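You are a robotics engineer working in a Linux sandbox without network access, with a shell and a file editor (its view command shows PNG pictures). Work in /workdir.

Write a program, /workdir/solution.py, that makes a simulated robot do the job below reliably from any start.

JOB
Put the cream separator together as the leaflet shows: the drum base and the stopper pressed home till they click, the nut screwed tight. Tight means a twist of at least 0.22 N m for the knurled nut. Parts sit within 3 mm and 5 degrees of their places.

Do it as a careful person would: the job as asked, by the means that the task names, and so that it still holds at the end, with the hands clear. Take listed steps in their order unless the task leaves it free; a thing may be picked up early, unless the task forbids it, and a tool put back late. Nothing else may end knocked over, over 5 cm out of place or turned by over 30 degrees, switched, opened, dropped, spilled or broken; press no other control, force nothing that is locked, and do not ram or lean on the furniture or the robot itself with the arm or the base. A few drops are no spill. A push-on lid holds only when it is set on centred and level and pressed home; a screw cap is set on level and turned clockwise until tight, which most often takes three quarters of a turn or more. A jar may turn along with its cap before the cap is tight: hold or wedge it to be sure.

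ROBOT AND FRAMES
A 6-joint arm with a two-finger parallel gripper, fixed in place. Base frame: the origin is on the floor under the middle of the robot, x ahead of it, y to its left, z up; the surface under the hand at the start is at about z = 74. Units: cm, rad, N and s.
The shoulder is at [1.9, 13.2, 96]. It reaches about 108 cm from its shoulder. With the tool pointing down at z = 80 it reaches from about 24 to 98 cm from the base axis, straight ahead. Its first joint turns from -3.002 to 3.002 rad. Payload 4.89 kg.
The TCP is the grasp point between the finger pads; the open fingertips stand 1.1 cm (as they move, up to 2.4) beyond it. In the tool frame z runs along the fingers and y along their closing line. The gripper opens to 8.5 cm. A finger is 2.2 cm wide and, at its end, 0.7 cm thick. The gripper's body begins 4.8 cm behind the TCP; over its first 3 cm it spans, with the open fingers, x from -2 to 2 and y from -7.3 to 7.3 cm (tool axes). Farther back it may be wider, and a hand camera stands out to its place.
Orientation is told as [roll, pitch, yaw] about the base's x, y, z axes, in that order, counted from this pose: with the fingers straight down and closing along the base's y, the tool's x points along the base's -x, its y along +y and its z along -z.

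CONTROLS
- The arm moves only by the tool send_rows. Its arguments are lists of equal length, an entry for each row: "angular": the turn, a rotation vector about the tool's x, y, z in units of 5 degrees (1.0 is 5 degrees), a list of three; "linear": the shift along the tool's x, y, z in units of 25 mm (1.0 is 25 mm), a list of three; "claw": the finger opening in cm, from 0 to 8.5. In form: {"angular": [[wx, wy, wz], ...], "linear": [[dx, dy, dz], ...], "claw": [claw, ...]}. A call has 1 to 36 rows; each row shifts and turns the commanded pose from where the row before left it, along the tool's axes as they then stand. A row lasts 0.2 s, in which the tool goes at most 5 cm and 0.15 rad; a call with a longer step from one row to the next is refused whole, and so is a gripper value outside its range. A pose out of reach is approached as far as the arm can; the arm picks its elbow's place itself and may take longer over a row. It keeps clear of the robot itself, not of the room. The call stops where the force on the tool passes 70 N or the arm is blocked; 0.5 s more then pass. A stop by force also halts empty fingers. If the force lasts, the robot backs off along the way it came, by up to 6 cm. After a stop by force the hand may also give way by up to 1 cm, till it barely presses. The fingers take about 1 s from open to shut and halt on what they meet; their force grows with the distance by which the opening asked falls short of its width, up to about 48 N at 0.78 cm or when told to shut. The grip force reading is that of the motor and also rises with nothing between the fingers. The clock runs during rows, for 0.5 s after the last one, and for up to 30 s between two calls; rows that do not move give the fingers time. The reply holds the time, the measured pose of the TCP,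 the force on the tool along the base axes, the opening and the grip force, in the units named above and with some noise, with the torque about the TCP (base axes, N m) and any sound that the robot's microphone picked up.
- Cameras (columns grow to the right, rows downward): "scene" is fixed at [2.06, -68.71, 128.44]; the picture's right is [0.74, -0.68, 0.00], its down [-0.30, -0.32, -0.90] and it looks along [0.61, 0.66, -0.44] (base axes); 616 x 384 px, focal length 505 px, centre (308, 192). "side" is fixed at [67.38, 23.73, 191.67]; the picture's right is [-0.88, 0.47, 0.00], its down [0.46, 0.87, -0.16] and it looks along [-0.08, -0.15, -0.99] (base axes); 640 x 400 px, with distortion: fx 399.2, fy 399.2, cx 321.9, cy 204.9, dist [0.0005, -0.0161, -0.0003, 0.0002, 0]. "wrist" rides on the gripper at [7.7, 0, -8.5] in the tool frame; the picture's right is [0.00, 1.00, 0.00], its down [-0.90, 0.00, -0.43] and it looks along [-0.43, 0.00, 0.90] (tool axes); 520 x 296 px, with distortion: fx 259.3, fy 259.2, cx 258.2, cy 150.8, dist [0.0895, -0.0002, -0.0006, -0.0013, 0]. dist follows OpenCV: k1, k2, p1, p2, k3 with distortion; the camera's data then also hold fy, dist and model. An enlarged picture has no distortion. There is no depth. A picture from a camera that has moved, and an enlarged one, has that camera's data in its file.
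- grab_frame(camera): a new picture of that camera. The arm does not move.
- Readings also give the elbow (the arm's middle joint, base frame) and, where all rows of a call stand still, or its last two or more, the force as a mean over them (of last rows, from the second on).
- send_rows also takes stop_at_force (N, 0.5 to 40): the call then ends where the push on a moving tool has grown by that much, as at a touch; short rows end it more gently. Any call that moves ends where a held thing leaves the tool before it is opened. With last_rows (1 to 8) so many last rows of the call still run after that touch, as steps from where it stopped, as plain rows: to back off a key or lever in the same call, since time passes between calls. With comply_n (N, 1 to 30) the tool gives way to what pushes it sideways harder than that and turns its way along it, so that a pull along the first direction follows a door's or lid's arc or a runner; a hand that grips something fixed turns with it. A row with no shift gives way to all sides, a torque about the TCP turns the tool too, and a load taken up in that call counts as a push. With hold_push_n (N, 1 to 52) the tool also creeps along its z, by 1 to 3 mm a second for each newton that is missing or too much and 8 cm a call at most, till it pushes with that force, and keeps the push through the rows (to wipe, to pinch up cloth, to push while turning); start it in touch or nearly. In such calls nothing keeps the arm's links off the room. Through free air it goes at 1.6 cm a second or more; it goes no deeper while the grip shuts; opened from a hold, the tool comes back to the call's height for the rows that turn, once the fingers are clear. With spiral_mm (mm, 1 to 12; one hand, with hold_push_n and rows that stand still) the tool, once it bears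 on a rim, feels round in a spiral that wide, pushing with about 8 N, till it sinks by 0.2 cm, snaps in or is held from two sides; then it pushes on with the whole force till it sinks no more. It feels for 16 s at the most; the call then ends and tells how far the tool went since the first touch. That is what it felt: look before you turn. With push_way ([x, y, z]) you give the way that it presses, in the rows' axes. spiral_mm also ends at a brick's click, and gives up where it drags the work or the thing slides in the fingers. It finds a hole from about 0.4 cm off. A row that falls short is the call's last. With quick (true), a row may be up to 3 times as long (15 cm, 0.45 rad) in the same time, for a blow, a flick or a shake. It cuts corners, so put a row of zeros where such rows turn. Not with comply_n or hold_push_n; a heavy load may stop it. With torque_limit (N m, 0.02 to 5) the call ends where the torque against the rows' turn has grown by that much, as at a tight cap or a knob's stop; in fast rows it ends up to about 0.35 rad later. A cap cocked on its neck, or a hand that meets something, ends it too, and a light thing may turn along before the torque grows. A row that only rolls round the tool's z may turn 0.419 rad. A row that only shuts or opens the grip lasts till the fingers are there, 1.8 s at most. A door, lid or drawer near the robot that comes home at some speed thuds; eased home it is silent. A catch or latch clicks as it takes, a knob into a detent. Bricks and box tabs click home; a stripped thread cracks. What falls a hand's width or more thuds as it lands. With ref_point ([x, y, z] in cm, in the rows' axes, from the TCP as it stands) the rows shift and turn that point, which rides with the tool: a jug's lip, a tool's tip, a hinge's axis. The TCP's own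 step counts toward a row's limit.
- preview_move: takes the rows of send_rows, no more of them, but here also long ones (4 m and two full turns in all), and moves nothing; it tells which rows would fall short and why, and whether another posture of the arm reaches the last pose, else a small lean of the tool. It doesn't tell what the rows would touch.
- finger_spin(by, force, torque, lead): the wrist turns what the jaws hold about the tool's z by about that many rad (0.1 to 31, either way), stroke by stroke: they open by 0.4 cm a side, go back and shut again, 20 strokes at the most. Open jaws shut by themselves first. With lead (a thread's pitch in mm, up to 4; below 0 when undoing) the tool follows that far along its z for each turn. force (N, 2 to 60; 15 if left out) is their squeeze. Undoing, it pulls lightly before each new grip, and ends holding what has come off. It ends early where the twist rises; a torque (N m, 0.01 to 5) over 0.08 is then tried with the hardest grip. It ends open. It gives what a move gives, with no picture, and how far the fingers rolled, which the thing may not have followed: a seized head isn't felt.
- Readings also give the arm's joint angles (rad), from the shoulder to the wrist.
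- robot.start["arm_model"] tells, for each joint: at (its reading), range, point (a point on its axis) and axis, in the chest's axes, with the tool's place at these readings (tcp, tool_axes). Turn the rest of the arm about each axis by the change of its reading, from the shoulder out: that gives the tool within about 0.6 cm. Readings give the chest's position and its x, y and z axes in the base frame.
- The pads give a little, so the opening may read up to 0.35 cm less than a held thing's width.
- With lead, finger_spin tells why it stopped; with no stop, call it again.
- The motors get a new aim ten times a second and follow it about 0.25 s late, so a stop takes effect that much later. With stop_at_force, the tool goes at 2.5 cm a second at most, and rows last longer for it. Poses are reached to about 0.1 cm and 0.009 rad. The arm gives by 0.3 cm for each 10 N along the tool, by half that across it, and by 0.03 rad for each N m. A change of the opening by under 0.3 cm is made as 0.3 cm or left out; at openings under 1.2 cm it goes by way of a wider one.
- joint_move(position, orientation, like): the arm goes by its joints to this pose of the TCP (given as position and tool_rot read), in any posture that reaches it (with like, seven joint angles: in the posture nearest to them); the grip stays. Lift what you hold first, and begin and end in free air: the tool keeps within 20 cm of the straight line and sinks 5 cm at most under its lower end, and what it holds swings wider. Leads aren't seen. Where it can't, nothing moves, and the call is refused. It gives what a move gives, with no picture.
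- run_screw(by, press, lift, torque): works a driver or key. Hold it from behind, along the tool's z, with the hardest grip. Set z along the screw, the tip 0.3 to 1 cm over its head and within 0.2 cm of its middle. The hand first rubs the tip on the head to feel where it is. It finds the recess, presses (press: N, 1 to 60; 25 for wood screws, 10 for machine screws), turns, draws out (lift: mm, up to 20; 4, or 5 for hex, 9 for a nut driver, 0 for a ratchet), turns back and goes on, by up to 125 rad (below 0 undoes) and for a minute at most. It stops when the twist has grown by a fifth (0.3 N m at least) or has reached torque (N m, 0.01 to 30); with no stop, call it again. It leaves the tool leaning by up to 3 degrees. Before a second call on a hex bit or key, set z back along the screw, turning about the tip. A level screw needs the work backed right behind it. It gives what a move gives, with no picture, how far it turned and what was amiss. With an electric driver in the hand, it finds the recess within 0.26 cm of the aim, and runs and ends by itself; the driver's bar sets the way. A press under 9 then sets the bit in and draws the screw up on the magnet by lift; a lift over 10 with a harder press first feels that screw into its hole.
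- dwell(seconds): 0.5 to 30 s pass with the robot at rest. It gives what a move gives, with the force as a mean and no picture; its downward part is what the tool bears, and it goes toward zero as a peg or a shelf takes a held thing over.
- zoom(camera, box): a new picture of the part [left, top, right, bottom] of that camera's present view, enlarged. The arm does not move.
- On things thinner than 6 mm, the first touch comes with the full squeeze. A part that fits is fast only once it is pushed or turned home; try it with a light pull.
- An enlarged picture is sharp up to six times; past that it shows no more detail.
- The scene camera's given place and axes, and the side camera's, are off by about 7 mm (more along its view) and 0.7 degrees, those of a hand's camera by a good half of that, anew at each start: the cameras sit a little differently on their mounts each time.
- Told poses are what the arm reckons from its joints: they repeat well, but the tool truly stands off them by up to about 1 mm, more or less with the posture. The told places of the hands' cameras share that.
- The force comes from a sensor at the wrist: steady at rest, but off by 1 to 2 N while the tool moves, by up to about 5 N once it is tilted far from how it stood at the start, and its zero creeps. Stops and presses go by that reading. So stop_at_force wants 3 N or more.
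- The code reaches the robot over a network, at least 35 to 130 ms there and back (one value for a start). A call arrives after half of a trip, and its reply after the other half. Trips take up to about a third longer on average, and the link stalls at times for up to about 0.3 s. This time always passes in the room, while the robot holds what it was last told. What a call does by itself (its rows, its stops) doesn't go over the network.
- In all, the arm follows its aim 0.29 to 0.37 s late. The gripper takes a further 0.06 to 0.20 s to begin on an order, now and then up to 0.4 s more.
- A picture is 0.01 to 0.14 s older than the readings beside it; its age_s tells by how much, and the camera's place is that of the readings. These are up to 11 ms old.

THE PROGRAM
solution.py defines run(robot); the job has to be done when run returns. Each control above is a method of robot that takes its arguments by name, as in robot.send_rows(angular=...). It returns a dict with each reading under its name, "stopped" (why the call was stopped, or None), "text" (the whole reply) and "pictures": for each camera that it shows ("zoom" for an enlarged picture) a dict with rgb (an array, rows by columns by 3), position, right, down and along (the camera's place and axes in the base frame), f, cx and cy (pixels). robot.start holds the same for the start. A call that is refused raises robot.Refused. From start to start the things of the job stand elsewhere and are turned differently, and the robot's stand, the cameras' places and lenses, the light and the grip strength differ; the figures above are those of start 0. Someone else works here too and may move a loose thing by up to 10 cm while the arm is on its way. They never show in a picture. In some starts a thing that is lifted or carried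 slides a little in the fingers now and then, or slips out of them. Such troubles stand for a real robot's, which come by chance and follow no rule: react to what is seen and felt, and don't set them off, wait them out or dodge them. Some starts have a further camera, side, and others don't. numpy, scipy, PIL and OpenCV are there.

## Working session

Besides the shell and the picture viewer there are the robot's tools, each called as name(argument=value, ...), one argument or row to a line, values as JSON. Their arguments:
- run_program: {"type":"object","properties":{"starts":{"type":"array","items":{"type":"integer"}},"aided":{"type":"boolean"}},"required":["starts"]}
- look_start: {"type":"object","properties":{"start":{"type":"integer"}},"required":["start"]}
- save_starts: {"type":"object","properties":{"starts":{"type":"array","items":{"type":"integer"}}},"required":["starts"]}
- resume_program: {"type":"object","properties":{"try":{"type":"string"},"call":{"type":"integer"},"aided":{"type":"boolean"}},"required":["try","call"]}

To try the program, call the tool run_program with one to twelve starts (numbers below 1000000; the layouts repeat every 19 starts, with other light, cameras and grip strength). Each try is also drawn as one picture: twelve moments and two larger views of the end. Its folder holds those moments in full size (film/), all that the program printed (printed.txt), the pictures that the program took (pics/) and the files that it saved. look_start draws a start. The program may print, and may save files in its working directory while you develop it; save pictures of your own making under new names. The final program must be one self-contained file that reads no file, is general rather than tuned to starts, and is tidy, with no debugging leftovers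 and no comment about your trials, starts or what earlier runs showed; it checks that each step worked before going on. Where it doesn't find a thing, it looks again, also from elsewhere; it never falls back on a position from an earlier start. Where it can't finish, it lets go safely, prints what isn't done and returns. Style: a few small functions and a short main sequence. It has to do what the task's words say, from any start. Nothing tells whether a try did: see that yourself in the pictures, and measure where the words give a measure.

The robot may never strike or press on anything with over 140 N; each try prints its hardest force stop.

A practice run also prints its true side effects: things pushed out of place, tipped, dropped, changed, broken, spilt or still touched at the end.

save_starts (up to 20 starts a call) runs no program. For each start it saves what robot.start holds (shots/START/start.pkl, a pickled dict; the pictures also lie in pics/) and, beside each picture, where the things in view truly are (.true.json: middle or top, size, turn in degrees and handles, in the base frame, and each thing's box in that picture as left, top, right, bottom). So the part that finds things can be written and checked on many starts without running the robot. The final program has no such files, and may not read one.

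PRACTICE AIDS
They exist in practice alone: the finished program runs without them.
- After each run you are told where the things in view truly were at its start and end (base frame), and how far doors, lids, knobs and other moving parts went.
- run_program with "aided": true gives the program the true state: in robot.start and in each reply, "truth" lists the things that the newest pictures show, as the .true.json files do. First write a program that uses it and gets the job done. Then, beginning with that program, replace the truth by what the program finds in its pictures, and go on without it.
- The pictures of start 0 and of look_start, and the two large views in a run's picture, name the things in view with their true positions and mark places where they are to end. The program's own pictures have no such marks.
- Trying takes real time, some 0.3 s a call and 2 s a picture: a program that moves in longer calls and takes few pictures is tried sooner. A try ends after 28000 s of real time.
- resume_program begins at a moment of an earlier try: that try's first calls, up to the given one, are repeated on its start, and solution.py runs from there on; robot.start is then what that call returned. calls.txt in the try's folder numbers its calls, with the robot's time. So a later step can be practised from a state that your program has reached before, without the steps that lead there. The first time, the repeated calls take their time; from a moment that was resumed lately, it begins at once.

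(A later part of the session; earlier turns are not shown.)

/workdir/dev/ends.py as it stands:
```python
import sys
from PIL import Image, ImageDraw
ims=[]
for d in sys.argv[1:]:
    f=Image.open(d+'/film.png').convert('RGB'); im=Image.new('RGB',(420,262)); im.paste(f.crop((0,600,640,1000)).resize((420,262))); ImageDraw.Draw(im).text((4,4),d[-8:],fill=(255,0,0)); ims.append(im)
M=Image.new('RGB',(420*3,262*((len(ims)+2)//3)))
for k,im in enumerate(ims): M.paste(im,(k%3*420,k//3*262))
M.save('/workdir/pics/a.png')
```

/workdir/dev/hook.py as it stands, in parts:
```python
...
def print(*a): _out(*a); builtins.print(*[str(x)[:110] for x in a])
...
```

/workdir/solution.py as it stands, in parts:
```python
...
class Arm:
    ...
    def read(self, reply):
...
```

run_program(
  starts=[138,139,140,141,142],
)

```text
start 138: the program ran to its end; ended at 951 s after 398 calls; force stops 0; side effects: none; picture: runs/063_start138/film.png
truly, at the start (base frame, cm): sealing ring middle [67.6, 32.0, 75.9], turned -72.0 degrees; cone disc middle [46.0, 38.8, 77.1], turned -94.0 degrees; cone disc middle [45.4, 30.3, 77.1], turned -94.0 degrees; cone disc middle [44.8, 21.8, 77.1], turned -94.0 degrees; cone disc middle [44.3, 13.3, 77.1], turned -94.0 degrees; cone disc middle [54.4, 38.2, 77.1], turned -94.0 degrees; cone disc middle [53.9, 29.8, 77.1], turned -94.0 degrees; cone disc middle [53.3, 21.3, 77.1], turned -94.0 degrees; top disc middle [52.8, 12.8, 77.5], turned -94.0 degrees; drum hood middle [68.2, 19.6, 77.0], turned -147.0 degrees; skim milk spout middle [50.6, -23.8, 76.9], turned -58.0 degrees; cream spout middle [53.8, -45.9, 76.1], turned 3.0 degrees; float chamber middle [80.3, -18.8, 75.9], turned -66.0 degrees; yellow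 float middle [71.3, 6.6, 74.8], turned 60.0 degrees; milk bowl middle [79.3, -45.0, 77.5], turned -79.0 degrees; drum base middle [47.7, -1.4, 77.9], turned 106.0 degrees
truly, at the end (base frame, cm): sealing ring middle [58.9, -5.1, 83.1], turned -64.0 degrees; cone disc middle [58.9, -5.0, 86.3], turned -92.0 degrees; cone disc middle [58.9, -5.1, 85.6], turned -92.0 degrees; cone disc middle [58.9, -5.1, 84.9], turned -87.0 degrees; cone disc middle [59.0, -5.1, 84.1], turned -89.0 degrees; cone disc middle [58.9, -5.1, 86.0], turned -92.0 degrees; cone disc middle [58.9, -5.1, 85.2], turned -86.0 degrees; cone disc middle [59.0, -5.1, 84.5], turned -88.0 degrees; top disc middle [58.9, -5.0, 87.1], turned -92.0 degrees; drum hood middle [59.0, -5.0, 86.3], turned -147.0 degrees; skim milk spout middle [58.0, -2.2, 84.7], turned 110.0 degrees; cream spout middle [58.3, -7.2, 88.9], turned -110.0 degrees; float chamber middle [59.0, -5.0, 92.1], turned -67.0 degrees; yellow float middle [59.0, -5.0, 92.3], turned 60.0 degrees; milk bowl middle [59.0, -5.0, 96.7], turned -81.0 degrees; drum base middle [59.0, -5.0, 86.3], turned 105.0 degrees
The separator is put together.

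start 139: the program ran to its end; ended at 1016 s after 421 calls; force stops 0; side effects: none; picture: runs/063_start139/film.png
truly, at the start (base frame, cm): sealing ring middle [68.7, 33.9, 75.9], turned -64.0 degrees; cone disc middle [43.3, 39.6, 77.1], turned -87.0 degrees; cone disc middle [43.7, 31.1, 77.1], turned -87.0 degrees; cone disc middle [44.1, 22.6, 77.1], turned -87.0 degrees; cone disc middle [44.5, 14.1, 77.1], turned -87.0 degrees; cone disc middle [51.8, 40.0, 77.1], turned -87.0 degrees; cone disc middle [52.2, 31.5, 77.1], turned -87.0 degrees; cone disc middle [52.6, 23.0, 77.1], turned -87.0 degrees; top disc middle [53.0, 14.5, 77.5], turned -87.0 degrees; drum hood middle [65.5, 21.9, 77.0], turned -117.0 degrees; skim milk spout middle [47.2, -15.5, 76.9], turned 6.0 degrees; cream spout middle [44.5, -42.6, 76.1], turned -146.0 degrees; float chamber middle [64.6, -20.3, 75.9], turned -95.0 degrees; yellow float middle [81.1, -19.0, 74.8], turned 173.0 degrees; milk bowl middle [68.5, -41.1, 77.5], turned 153.0 degrees; drum base middle [70.5, 10.3, 77.9], turned 169.0 degrees
truly, at the end (base frame, cm): sealing ring middle [58.9, -0.1, 83.1], turned -66.0 degrees; cone disc middle [59.0, -0.1, 86.3], turned -85.0 degrees; cone disc middle [59.0, -0.1, 85.6], turned -85.0 degrees; cone disc middle [59.0, -0.1, 84.8], turned -86.0 degrees; cone disc middle [59.0, -0.1, 84.1], turned -87.0 degrees; cone disc middle [59.0, -0.1, 85.9], turned -85.0 degrees; cone disc middle [59.0, -0.1, 85.2], turned -85.0 degrees; cone disc middle [59.0, -0.1, 84.5], turned -87.0 degrees; top disc middle [59.0, 0.0, 87.1], turned -85.0 degrees; drum hood middle [59.0, 0.0, 86.3], turned -117.0 degrees; skim milk spout middle [58.0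, 2.7, 84.7], turned 110.0 degrees; cream spout middle [58.2, -2.2, 88.9], turned -110.0 degrees; float chamber middle [58.9, -0.1, 92.1], turned -94.0 degrees; yellow float middle [58.9, 0.0, 92.3], turned 173.0 degrees; milk bowl middle [58.9, 0.0, 96.7], turned 155.0 degrees; drum base middle [59.0, 0.0, 86.3], turned 169.0 degrees
The separator is put together.

start 140: the program ran to its end; ended at 975 s after 399 calls; force stops 0; side effects: none; picture: runs/063_start140/film.png
truly, at the start (base frame, cm): sealing ring middle [65.2, 28.6, 75.9], turned -90.0 degrees; cone disc middle [45.3, 38.7, 77.1], turned -91.0 degrees; cone disc middle [45.2, 30.2, 77.1], turned -91.0 degrees; cone disc middle [45.1, 21.7, 77.1], turned -91.0 degrees; cone disc middle [44.9, 13.2, 77.1], turned -91.0 degrees; cone disc middle [53.8, 38.6, 77.1], turned -91.0 degrees; cone disc middle [53.7, 30.1, 77.1], turned -91.0 degrees; cone disc middle [53.6, 21.6, 77.1], turned -91.0 degrees; top disc middle [53.4, 13.1, 77.5], turned -91.0 degrees; drum hood middle [72.3, 19.1, 77.0], turned -99.0 degrees; skim milk spout middle [51.6, -22.5, 76.9], turned 108.0 degrees; cream spout middle [51.9, -49.8, 76.1], turned 111.0 degrees; float chamber middle [46.2, -1.7, 75.9], turned 19.0 degrees; yellow float middle [82.0, -11.2, 74.8], turned -110.0 degrees; milk bowl middle [73.7, -32.6, 77.5], turned 32.0 degrees; drum base middle [68.4, 8.7, 77.9], turned -85.0 degrees
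truly, at the end (base frame, cm): sealing ring middle [59.0, -5.0, 83.1], turned -88.0 degrees; cone disc middle [59.0, -5.0, 86.3], turned -93.0 degrees; cone disc middle [59.0, -5.0, 85.6], turned -92.0 degrees; cone disc middle [59.0, -5.0, 84.8], turned -85.0 degrees; cone disc middle [59.0, -5.0, 84.1], turned -92.0 degrees; cone disc middle [59.0, -5.0, 85.9], turned -92.0 degrees; cone disc middle [59.0, -5.0, 85.2], turned -93.0 degrees; cone disc middle [59.0, -5.0, 84.5], turned -85.0 degrees; top disc middle [59.0, -4.9, 87.1], turned -92.0 degrees; drum hood middle [59.0, -5.0, 86.3], turned -99.0 degrees; skim milk spout middle [58.0, -2.2, 84.7], turned 109.0 degrees; cream spout middle [58.2, -7.2, 88.9], turned -110.0 degrees; float chamber middle [59.0, -5.0, 92.1], turned 19.0 degrees; yellow float middle [59.0, -4.9, 92.3], turned -110.0 degrees; milk bowl middle [59.0, -4.9, 96.7], turned 31.0 degrees; drum base middle [59.0, -5.0, 86.3], turned -86.0 degrees
The separator is put together.

start 141: the program ran to its end; ended at 989 s after 415 calls; force stops 0; side effects: none; picture: runs/063_start141/film.png
truly, at the start (base frame, cm): sealing ring middle [77.7, 28.7, 75.9], turned -104.0 degrees; cone disc middle [53.5, 33.6, 77.1], turned -89.0 degrees; cone disc middle [53.7, 25.1, 77.1], turned -89.0 degrees; cone disc middle [53.8, 16.6, 77.1], turned -89.0 degrees; cone disc middle [53.9, 8.1, 77.1], turned -89.0 degrees; cone disc middle [62.0, 33.7, 77.1], turned -89.0 degrees; cone disc middle [62.2, 25.2, 77.1], turned -89.0 degrees; cone disc middle [62.3, 16.7, 77.1], turned -89.0 degrees; top disc middle [62.4, 8.2, 77.5], turned -89.0 degrees; drum hood middle [80.4, 11.1, 77.0], turned -85.0 degrees; skim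 milk spout middle [58.9, -25.8, 76.9], turned -170.0 degrees; cream spout middle [64.0, -46.5, 76.1], turned -154.0 degrees; float chamber middle [90.5, -22.6, 75.9], turned -76.0 degrees; yellow float middle [77.9, -21.9, 74.8], turned -169.0 degrees; milk bowl middle [85.3, -48.6, 77.5], turned -70.0 degrees; drum base middle [54.2, -8.5, 77.9], turned -128.0 degrees
truly, at the end (base frame, cm): sealing ring middle [69.0, -10.0, 83.1], turned -99.0 degrees; cone disc middle [68.9, -10.0, 86.3], turned -88.0 degrees; cone disc middle [68.9, -10.0, 85.6], turned -84.0 degrees; cone disc middle [69.0, -10.0, 84.8], turned -86.0 degrees; cone disc middle [69.0, -10.0, 84.1], turned -87.0 degrees; cone disc middle [68.9, -10.0, 85.9], turned -84.0 degrees; cone disc middle [69.0, -10.0, 85.2], turned -85.0 degrees; cone disc middle [69.0, -10.0, 84.5], turned -87.0 degrees; top disc middle [69.0, -10.0, 87.1], turned -88.0 degrees; drum hood middle [69.0, -10.0, 86.3], turned -86.0 degrees; skim milk spout middle [67.9, -7.3, 84.7], turned 110.0 degrees; cream spout middle [68.2, -12.1, 88.9], turned -110.0 degrees; float chamber middle [69.1, -10.0, 92.1], turned -72.0 degrees; yellow float middle [69.1, -10.1, 92.3], turned -169.0 degrees; milk bowl middle [69.0, -10.0, 96.7], turned -71.0 degrees; drum base middle [69.0, -10.0, 86.3], turned -123.0 degrees
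Going over it again, as the part slipped out of the fingers.
The separator is put together.

start 142: the program ran to its end; ended at 1077 s after 442 calls; force stops 0; side effects: none; picture: runs/063_start142/film.png
truly, at the start (base frame, cm): sealing ring middle [66.8, 35.8, 75.9], turned -100.0 degrees; cone disc middle [45.2, 40.2, 77.1], turned -93.0 degrees; cone disc middle [44.8, 31.7, 77.1], turned -93.0 degrees; cone disc middle [44.4, 23.2, 77.1], turned -93.0 degrees; cone disc middle [44.0, 14.7, 77.1], turned -93.0 degrees; cone disc middle [53.7, 39.8, 77.1], turned -93.0 degrees; cone disc middle [53.3, 31.3, 77.1], turned -93.0 degrees; cone disc middle [52.8, 22.8, 77.1], turned -93.0 degrees; top disc middle [52.4, 14.3, 77.5], turned -93.0 degrees; drum hood middle [69.8, 23.5, 77.0], turned -27.0 degrees; skim milk spout middle [55.2, -19.0, 76.9], turned 40.0 degrees; cream spout middle [44.4, -42.0, 76.1], turned 126.0 degrees; float chamber middle [79.2, -20.6, 75.9], turned 66.0 degrees; yellow float middle [70.8, -7.9, 74.8], turned 173.0 degrees; milk bowl middle [67.0, -42.6, 77.5], turned -33.0 degrees; drum base middle [65.7, 11.6, 77.9], turned -55.0 degrees
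truly, at the end (base frame, cm): sealing ring middle [59.0, 0.1, 83.1], turned -124.0 degrees; cone disc middle [59.0, 0.0, 86.4], turned -82.0 degrees; cone disc middle [59.0, 0.1, 85.6], turned -93.0 degrees; cone disc middle [59.0, 0.0, 84.9], turned -100.0 degrees; cone disc middle [59.0, 0.0, 84.2], turned -98.0 degrees; cone disc middle [59.0, 0.0, 86.0], turned -94.0 degrees; cone disc middle [59.0, 0.0, 85.2], turned -93.0 degrees; cone disc middle [59.0, 0.0, 84.5], turned -98.0 degrees; top disc middle [59.0, 0.0, 87.1], turned -92.0 degrees; drum hood middle [59.0, 0.1, 86.3], turned -27.0 degrees; skim milk spout middle [58.0, 2.9, 84.7], turned 109.0 degrees; cream spout middle [58.3, -2.1, 88.9], turned -110.0 degrees; float chamber middle [59.1, 0.0, 92.1], turned 67.0 degrees; yellow float middle [59.0, 0.0, 92.3], turned 170.0 degrees; milk bowl middle [59.0, 0.0, 96.7], turned -33.0 degrees; drum base middle [59.0, 0.0, 86.3], turned -55.0 degrees
Going over it again, as the part slipped out of the fingers.
The separator is put together.
```

run_program(
  starts=[143,144,145,146,147],
)

```text
start 143: the program ran to its end; ended at 980 s after 409 calls; force stops 0; side effects: none; picture: runs/064_start143/film.png
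truly, at the start (base frame, cm): sealing ring middle [64.9, 25.0, 75.9], turned -89.0 degrees; cone disc middle [45.4, 30.6, 77.1], turned -95.0 degrees; cone disc middle [44.7, 22.2, 77.1], turned -95.0 degrees; cone disc middle [43.9, 13.7, 77.1], turned -95.0 degrees; cone disc middle [43.2, 5.2, 77.1], turned -95.0 degrees; cone disc middle [53.9, 29.9, 77.1], turned -95.0 degrees; cone disc middle [53.1, 21.4, 77.1], turned -95.0 degrees; cone disc middle [52.4, 13.0, 77.1], turned -95.0 degrees; top disc middle [51.6, 4.5, 77.5], turned -95.0 degrees; drum hood middle [68.1, 14.5, 77.0], turned 25.0 degrees; skim milk spout middle [50.9, -30.3, 76.9], turned 96.0 degrees; cream spout middle [46.5, -52.5, 76.1], turned 19.0 degrees; float chamber middle [69.9, -29.3, 75.9], turned -82.0 degrees; yellow float middle [78.2, -17.2, 74.8], turned -113.0 degrees; milk bowl middle [70.8, -51.7, 77.5], turned 46.0 degrees; drum base middle [68.5, 3.0, 77.9], turned 140.0 degrees
truly, at the end (base frame, cm): sealing ring middle [59.1, -10.0, 83.1], turned -88.0 degrees; cone disc middle [59.0, -10.0, 86.3], turned -92.0 degrees; cone disc middle [59.0, -10.0, 85.6], turned -91.0 degrees; cone disc middle [59.0, -10.0, 84.9], turned -93.0 degrees; cone disc middle [59.0, -10.0, 84.2], turned -94.0 degrees; cone disc middle [59.0, -10.0, 86.0], turned -91.0 degrees; cone disc middle [59.0, -10.0, 85.2], turned -91.0 degrees; cone disc middle [59.0, -10.0, 84.5], turned -94.0 degrees; top disc middle [59.0, -10.0, 87.1], turned -92.0 degrees; drum hood middle [59.0, -9.9, 86.3], turned 25.0 degrees; skim milk spout middle [58.0, -7.3, 84.7], turned 110.0 degrees; cream spout middle [58.2, -12.2, 88.9], turned -111.0 degrees; float chamber middle [59.0, -10.0, 92.1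], turned -82.0 degrees; yellow float middle [59.0, -10.0, 92.3], turned -113.0 degrees; milk bowl middle [58.9, -9.9, 96.7], turned 48.0 degrees; drum base middle [59.0, -10.0, 86.3], turned 139.0 degrees
The separator is put together.

start 144: the program ran to its end; ended at 1395 s after 579 calls; force stops 0; side effects: none; picture: runs/064_start144/film.png
truly, at the start (base frame, cm): sealing ring middle [69.4, 33.5, 75.9], turned -88.0 degrees; cone disc middle [48.6, 39.5, 77.1], turned -85.0 degrees; cone disc middle [49.3, 31.0, 77.1], turned -85.0 degrees; cone disc middle [49.9, 22.6, 77.1], turned -85.0 degrees; cone disc middle [50.6, 14.1, 77.1], turned -85.0 degrees; cone disc middle [57.0, 40.2, 77.1], turned -85.0 degrees; cone disc middle [57.7, 31.7, 77.1], turned -85.0 degrees; cone disc middle [58.4, 23.3, 77.1], turned -85.0 degrees; top disc middle [59.1, 14.8, 77.5], turned -85.0 degrees; drum hood middle [77.4, 20.4, 77.0], turned -90.0 degrees; skim milk spout middle [58.7, -19.6, 76.9], turned -59.0 degrees; cream spout middle [59.4, -46.0, 76.1], turned -93.0 degrees; float chamber middle [50.0, -0.4, 75.9], turned 22.0 degrees; yellow float middle [75.6, -22.8, 74.8], turned 42.0 degrees; milk bowl middle [81.3, -41.0, 77.5], turned -147.0 degrees; drum base middle [75.2, 9.2, 77.9], turned -109.0 degrees
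truly, at the end (base frame, cm): sealing ring middle [64.0, 0.0, 83.1], turned -134.0 degrees; cone disc middle [64.0, 0.0, 86.3], turned -81.0 degrees; cone disc middle [64.0, 0.0, 85.6], turned -78.0 degrees; cone disc middle [64.0, 0.0, 84.8], turned -79.0 degrees; cone disc middle [64.0, 0.0, 84.1], turned -87.0 degrees; cone disc middle [64.0, 0.0, 85.9], turned -81.0 degrees; cone disc middle [64.0, 0.0, 85.2], turned -78.0 degrees; cone disc middle [64.0, 0.0, 84.5], turned -80.0 degrees; top disc middle [64.0, 0.0, 87.1], turned -81.0 degrees; drum hood middle [64.1, 0.0, 86.3], turned -89.0 degrees; skim milk spout middle [63.0, 2.9, 84.7], turned 110.0 degrees; cream spout middle [63.3, -2.2, 88.9], turned -110.0 degrees; float chamber middle [64.0, -0.1, 92.1], turned 22.0 degrees; yellow float middle [64.1, -0.1, 92.3], turned 42.0 degrees; milk bowl middle [64.1, -0.1, 96.7], turned -149.0 degrees; drum base middle [64.0, 0.0, 86.3], turned -112.0 degrees
Going over it again, as the part slipped out of the fingers.
Going over it again, as the part slipped out of the fingers.
Going over it again, as the part slipped out of the fingers.
Going over it again, as the stopper can only be set on from a better place.
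Going over it again, as the part slipped out of the fingers.
Going over it again, as the stopper can only be set on from a better place.
Going over it again, as the part slipped out of the fingers.
The separator is put together.

start 145: the program ran to its end; ended at 1120 s after 453 calls; force stops 0; side effects: none; picture: runs/064_start145/film.png
truly, at the start (base frame, cm): sealing ring middle [76.2, 28.8, 75.9], turned -79.0 degrees; cone disc middle [52.8, 35.1, 77.1], turned -89.0 degrees; cone disc middle [52.9, 26.6, 77.1], turned -89.0 degrees; cone disc middle [52.9, 18.1, 77.1], turned -89.0 degrees; cone disc middle [53.0, 9.6, 77.1], turned -89.0 degrees; cone disc middle [61.3, 35.1, 77.1], turned -89.0 degrees; cone disc middle [61.4, 26.6, 77.1], turned -89.0 degrees; cone disc middle [61.4, 18.1, 77.1], turned -89.0 degrees; top disc middle [61.5, 9.6, 77.5], turned -89.0 degrees; drum hood middle [98.2, -10.2, 77.0], turned -166.0 degrees; skim milk spout middle [57.2, -29.0, 76.9], turned -50.0 degrees; cream spout middle [57.9, -53.0, 76.1], turned 35.0 degrees; float chamber middle [76.4, -27.5, 75.9], turned -93.0 degrees; yellow float middle [77.1, 0.4, 74.8], turned -122.0 degrees; milk bowl middle [78.7, -43.1, 77.5], turned 0.0 degrees; drum base middle [55.1, -3.3, 77.9], turned -19.0 degrees
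truly, at the end (base frame, cm): sealing ring middle [68.9, -10.0, 83.1], turned -83.0 degrees; cone disc middle [69.0, -10.0, 86.3], turned -87.0 degrees; cone disc middle [68.9, -10.0, 85.6], turned -87.0 degrees; cone disc middle [69.0, -10.0, 84.9], turned -88.0 degrees; cone disc middle [69.0, -10.0, 84.2], turned -90.0 degrees; cone disc middle [69.0, -10.0, 86.0], turned -87.0 degrees; cone disc middle [68.9, -10.0, 85.2], turned -87.0 degrees; cone disc middle [69.0, -10.0, 84.5], turned -89.0 degrees; top disc middle [69.0, -10.0, 87.1], turned -87.0 degrees; drum hood middle [68.9, -10.0, 86.3], turned 165.0 degrees; skim milk spout middle [68.0, -7.2, 84.7], turned 110.0 degrees; cream spout middle [68.3, -12.1, 88.9], turned -110.0 degrees; float chamber middle [69.1, -10.0, 92.1], turned -89.0 degrees; yellow float middle [69.1, -10.1, 92.3], turned -118.0 degrees; milk bowl middle [69.1, -10.0, 96.7], turned 4.0 degrees; drum base middle [69.0, -10.0, 86.3], turned -20.0 degrees
Going over it again, as the stopper can only be set on from a better place.
The separator is put together.

start 146: the program ran to its end; ended at 1060 s after 434 calls; force stops 0; side effects: none; picture: runs/064_start146/film.png
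truly, at the start (base frame, cm): sealing ring middle [58.8, 41.4, 75.9], turned -96.0 degrees; cone disc middle [39.2, 50.1, 77.1], turned -87.0 degrees; cone disc middle [39.6, 41.6, 77.1], turned -87.0 degrees; cone disc middle [40.0, 33.1, 77.1], turned -87.0 degrees; cone disc middle [40.4, 24.6, 77.1], turned -87.0 degrees; cone disc middle [47.7, 50.5, 77.1], turned -87.0 degrees; cone disc middle [48.1, 42.0, 77.1], turned -87.0 degrees; cone disc middle [48.5, 33.5, 77.1], turned -87.0 degrees; top disc middle [48.9, 25.0, 77.5], turned -87.0 degrees; drum hood middle [66.0, 25.5, 77.0], turned -83.0 degrees; skim milk spout middle [40.4, -13.9, 76.9], turned 51.0 degrees; cream spout middle [42.6, -37.0, 76.1], turned -175.0 degrees; float chamber middle [81.3, 0.7, 75.9], turned -113.0 degrees; yellow float middle [67.3, -7.7, 74.8], turned -16.0 degrees; milk bowl middle [65.8, -31.1, 77.5], turned -93.0 degrees; drum base middle [40.5, 10.0, 77.9], turned -102.0 degrees
truly, at the end (base frame, cm): sealing ring middle [54.0, 4.9, 83.1], turned 140.0 degrees; cone disc middle [54.0, 5.0, 86.3], turned -85.0 degrees; cone disc middle [54.0, 5.0, 85.6], turned -84.0 degrees; cone disc middle [54.0, 4.9, 84.8], turned -86.0 degrees; cone disc middle [54.0, 4.9, 84.1], turned -86.0 degrees; cone disc middle [54.0, 5.0, 85.9], turned -85.0 degrees; cone disc middle [54.0, 4.9, 85.2], turned -85.0 degrees; cone disc middle [54.0, 4.9, 84.5], turned -86.0 degrees; top disc middle [54.0, 5.0, 87.1], turned -85.0 degrees; drum hood middle [54.1, 4.9, 86.3], turned -83.0 degrees; skim milk spout middle [53.0, 7.9, 84.7], turned 110.0 degrees; cream spout middle [53.3, 3.0, 88.9], turned -109.0 degrees; float chamber middle [54.0, 5.1, 92.1], turned -112.0 degrees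; yellow float middle [54.0, 5.2, 92.3], turned -15.0 degrees; milk bowl middle [54.0, 5.0, 96.7], turned -93.0 degrees; drum base middle [54.0, 5.0, 86.3], turned -102.0 degrees
The separator is put together.

start 147: the program ran to its end; ended at 1467 s after 604 calls; force stops 0; side effects: none; picture: runs/064_start147/film.png
truly, at the start (base frame, cm): sealing ring middle [66.7, 17.3, 75.9], turned -101.0 degrees; cone disc middle [44.5, 30.1, 77.1], turned -86.0 degrees; cone disc middle [45.1, 21.6, 77.1], turned -86.0 degrees; cone disc middle [45.6, 13.2, 77.1], turned -86.0 degrees; cone disc middle [46.2, 4.7, 77.1], turned -86.0 degrees; cone disc middle [53.0, 30.7, 77.1], turned -86.0 degrees; cone disc middle [53.5, 22.2, 77.1], turned -86.0 degrees; cone disc middle [54.1, 13.7, 77.1], turned -86.0 degrees; top disc middle [54.7, 5.3, 77.5], turned -86.0 degrees; drum hood middle [69.5, -5.0, 77.0], turned -167.0 degrees; skim milk spout middle [49.4, -30.5, 76.9], turned 73.0 degrees; cream spout middle [56.5, -58.0, 76.1], turned -135.0 degrees; float chamber middle [67.4, -35.0, 75.9], turned 61.0 degrees; yellow float middle [82.2, -19.0, 74.8], turned 7.0 degrees; milk bowl middle [77.9, -52.2, 77.5], turned -89.0 degrees; drum base middle [48.0, -9.5, 77.9], turned -142.0 degrees
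truly, at the end (base frame, cm): sealing ring middle [59.0, -15.0, 83.1], turned 140.0 degrees; cone disc middle [59.0, -15.1, 86.3], turned -86.0 degrees; cone disc middle [59.0, -15.1, 85.6], turned -86.0 degrees; cone disc middle [59.0, -15.0, 84.8], turned -88.0 degrees; cone disc middle [59.0, -15.0, 84.1], turned -89.0 degrees; cone disc middle [59.0, -15.1, 85.9], turned -86.0 degrees; cone disc middle [59.0, -15.1, 85.2], turned -87.0 degrees; cone disc middle [59.0, -15.0, 84.5], turned -89.0 degrees; top disc middle [59.0, -15.1, 87.1], turned -87.0 degrees; drum hood middle [59.0, -15.1, 86.3], turned -167.0 degrees; skim milk spout middle [58.0, -12.1, 84.7], turned 110.0 degrees; cream spout middle [58.3, -17.1, 88.9], turned -110.0 degrees; float chamber middle [59.1, -15.0, 92.1], turned 59.0 degrees; yellow float middle [59.2, -14.9, 92.3], turned 6.0 degrees; milk bowl middle [59.0, -15.1, 96.7], turned -86.0 degrees; drum base middle [59.0, -15.0, 86.3], turned -142.0 degrees
Going over it again, as the part slipped out of the fingers.
Going over it again, as the stopper can only be set on from a better place.
Going over it again, as the part slipped out of the fingers.
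Going over it again, as the stopper can only be set on from a better place.
The separator is put together.
```

```bash
cd /workdir && md5sum solution.py && python3 dev/ends.py runs/063_* runs/064_*
```

```text
86213dec0a4b1ef2bf07a9b092b2be7d  solution.py
```

```bash
cd /workdir && md5sum solution.py /tmp/final_063.py && cat dev/ends.py && ls -la pics/a.png && ls -d runs/06[34]_*
```

```text
86213dec0a4b1ef2bf07a9b092b2be7d  solution.py
86213dec0a4b1ef2bf07a9b092b2be7d  /tmp/final_063.py
import sys
from PIL import Image, ImageDraw
ims=[]
for d in sys.argv[1:]:
    f=Image.open(d+'/film.png').convert('RGB'); im=Image.new('RGB',(420,262)); im.paste(f.crop((0,600,640,1000)).resize((420,262))); ImageDraw.Draw(im).text((4,4),d[-8:],fill=(255,0,0)); ims.append(im)
M=Image.new('RGB',(420*3,262*((len(ims)+2)//3)))
for k,im in enumerate(ims): M.paste(im,(k%3*420,k//3*262))
M.save('/workdir/pics/a.png')
-rw-r--r-- 1 agent agent 1248480 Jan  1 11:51 pics/a.png
runs/063_start138
runs/063_start139
runs/063_start140
runs/063_start141
runs/063_start142
runs/064_start143
runs/064_start144
runs/064_start145
runs/064_start146
runs/064_start147
```

View /workdir/pics/a.png

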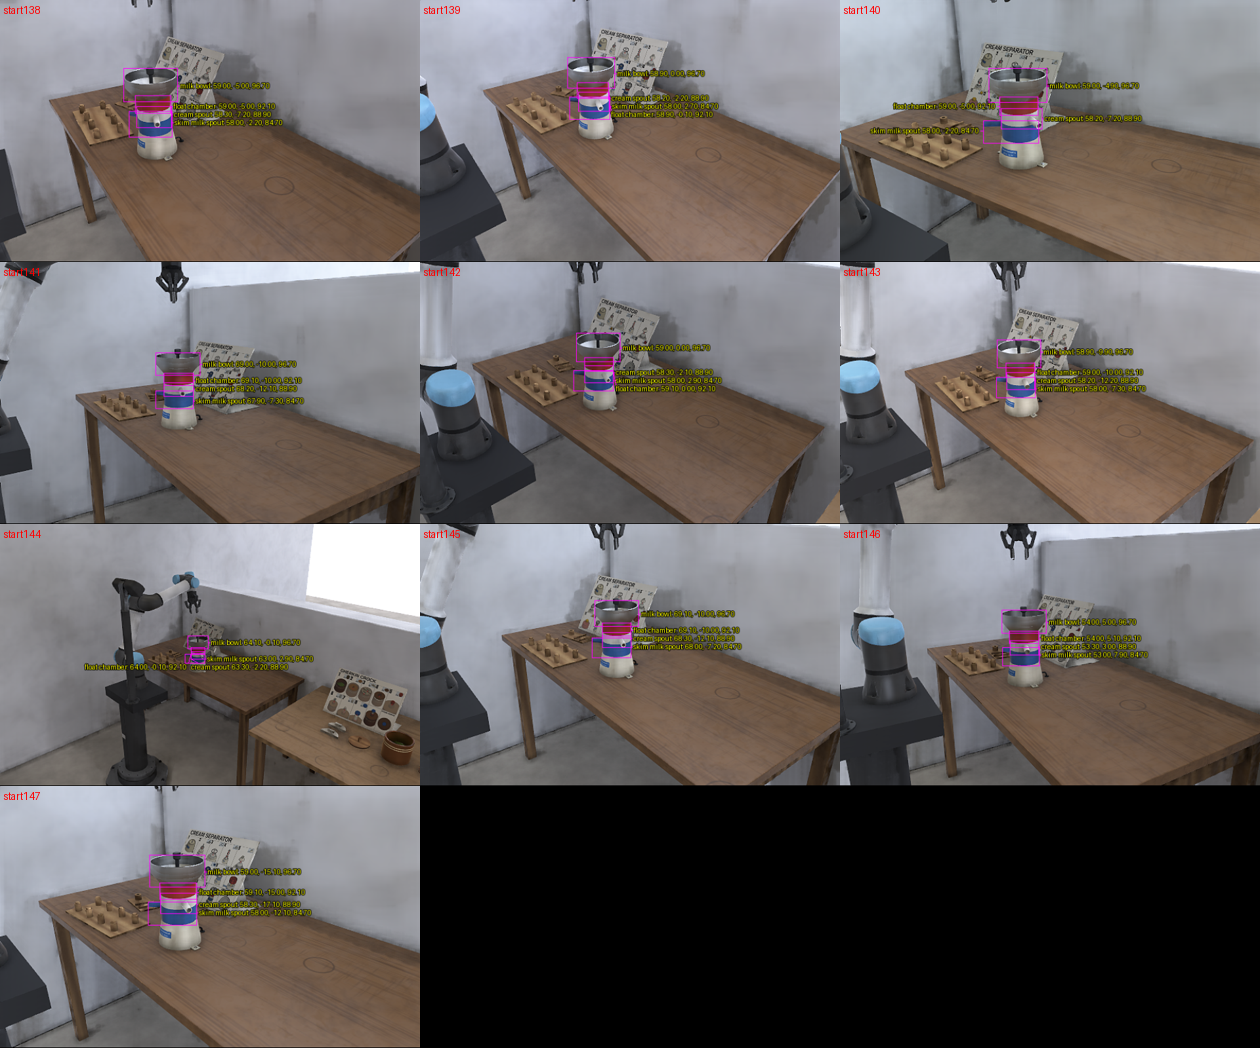

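```bash
cd /workdir && sed 's/f.crop((0,600,640,1000))/f.crop((640,600,1280,1000))/; s/a.png/b.png/' dev/ends.py > /tmp/ends2.py && python3 /tmp/ends2.py runs/063_* runs/064_* && for d in runs/063_* runs/064_*; do echo "$d slips: $(grep -c slipped $d/printed.txt) | $(tail -1 $d/printed.txt)"; done; grep -n "note(\|pickle\|open(\|truth" solution.py; python3 -c "import ast;ast.parse(open('solution.py').read());print('parses')"
```

```text
runs/063_start138 slips: 0 | The separator is put together.
runs/063_start139 slips: 0 | The separator is put together.
runs/063_start140 slips: 0 | The separator is put together.
runs/063_start141 slips: 1 | The separator is put together.
runs/063_start142 slips: 1 | The separator is put together.
runs/064_start143 slips: 0 | The separator is put together.
runs/064_start144 slips: 5 | The separator is put together.
runs/064_start145 slips: 0 | The separator is put together.
runs/064_start146 slips: 0 | The separator is put together.
runs/064_start147 slips: 2 | The separator is put together.
parses
```

View /workdir/pics/b.png

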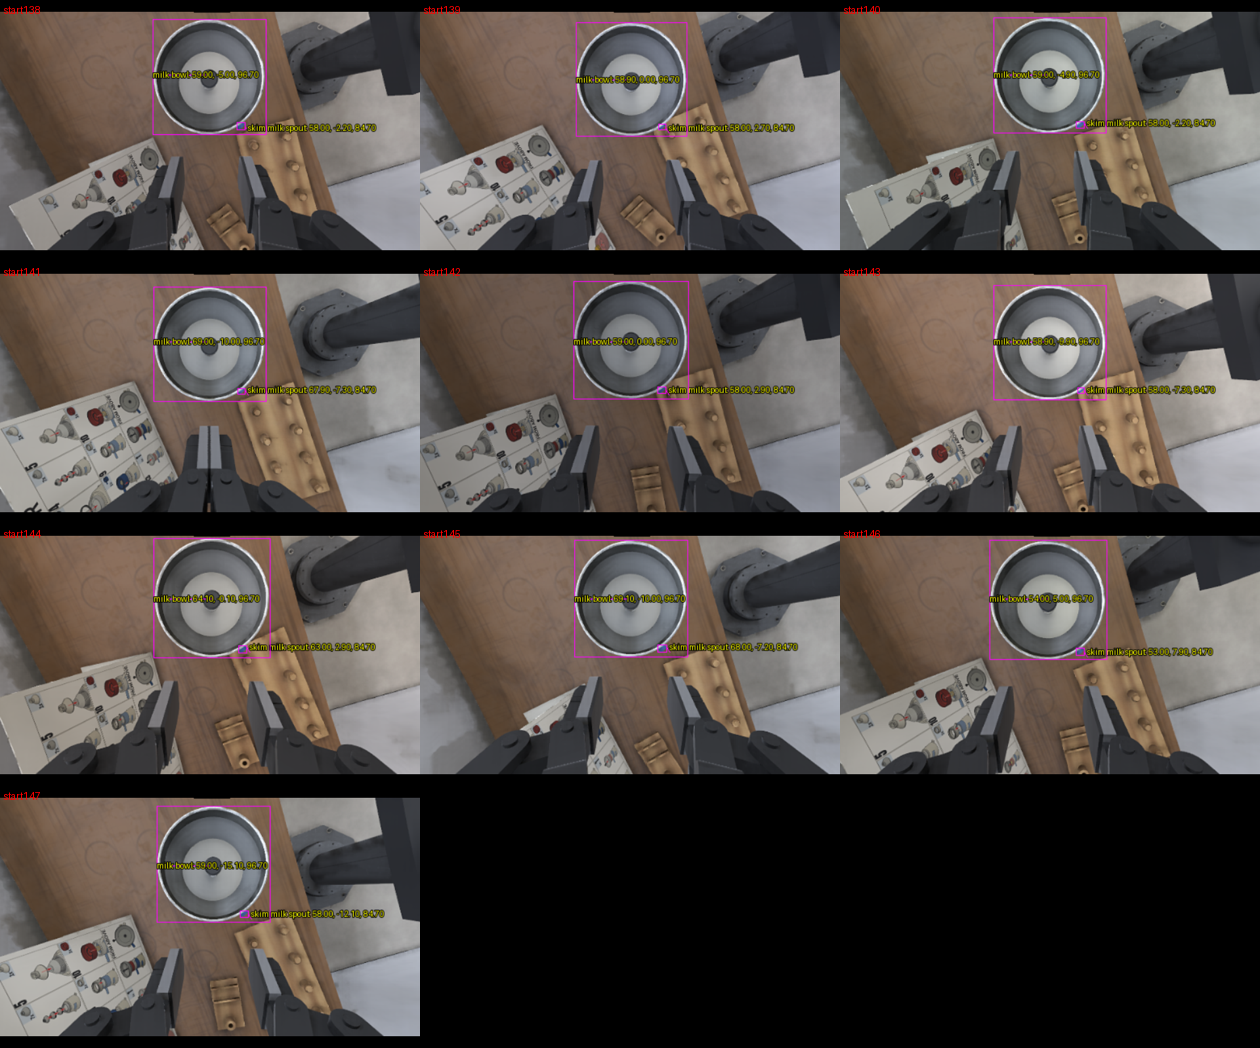

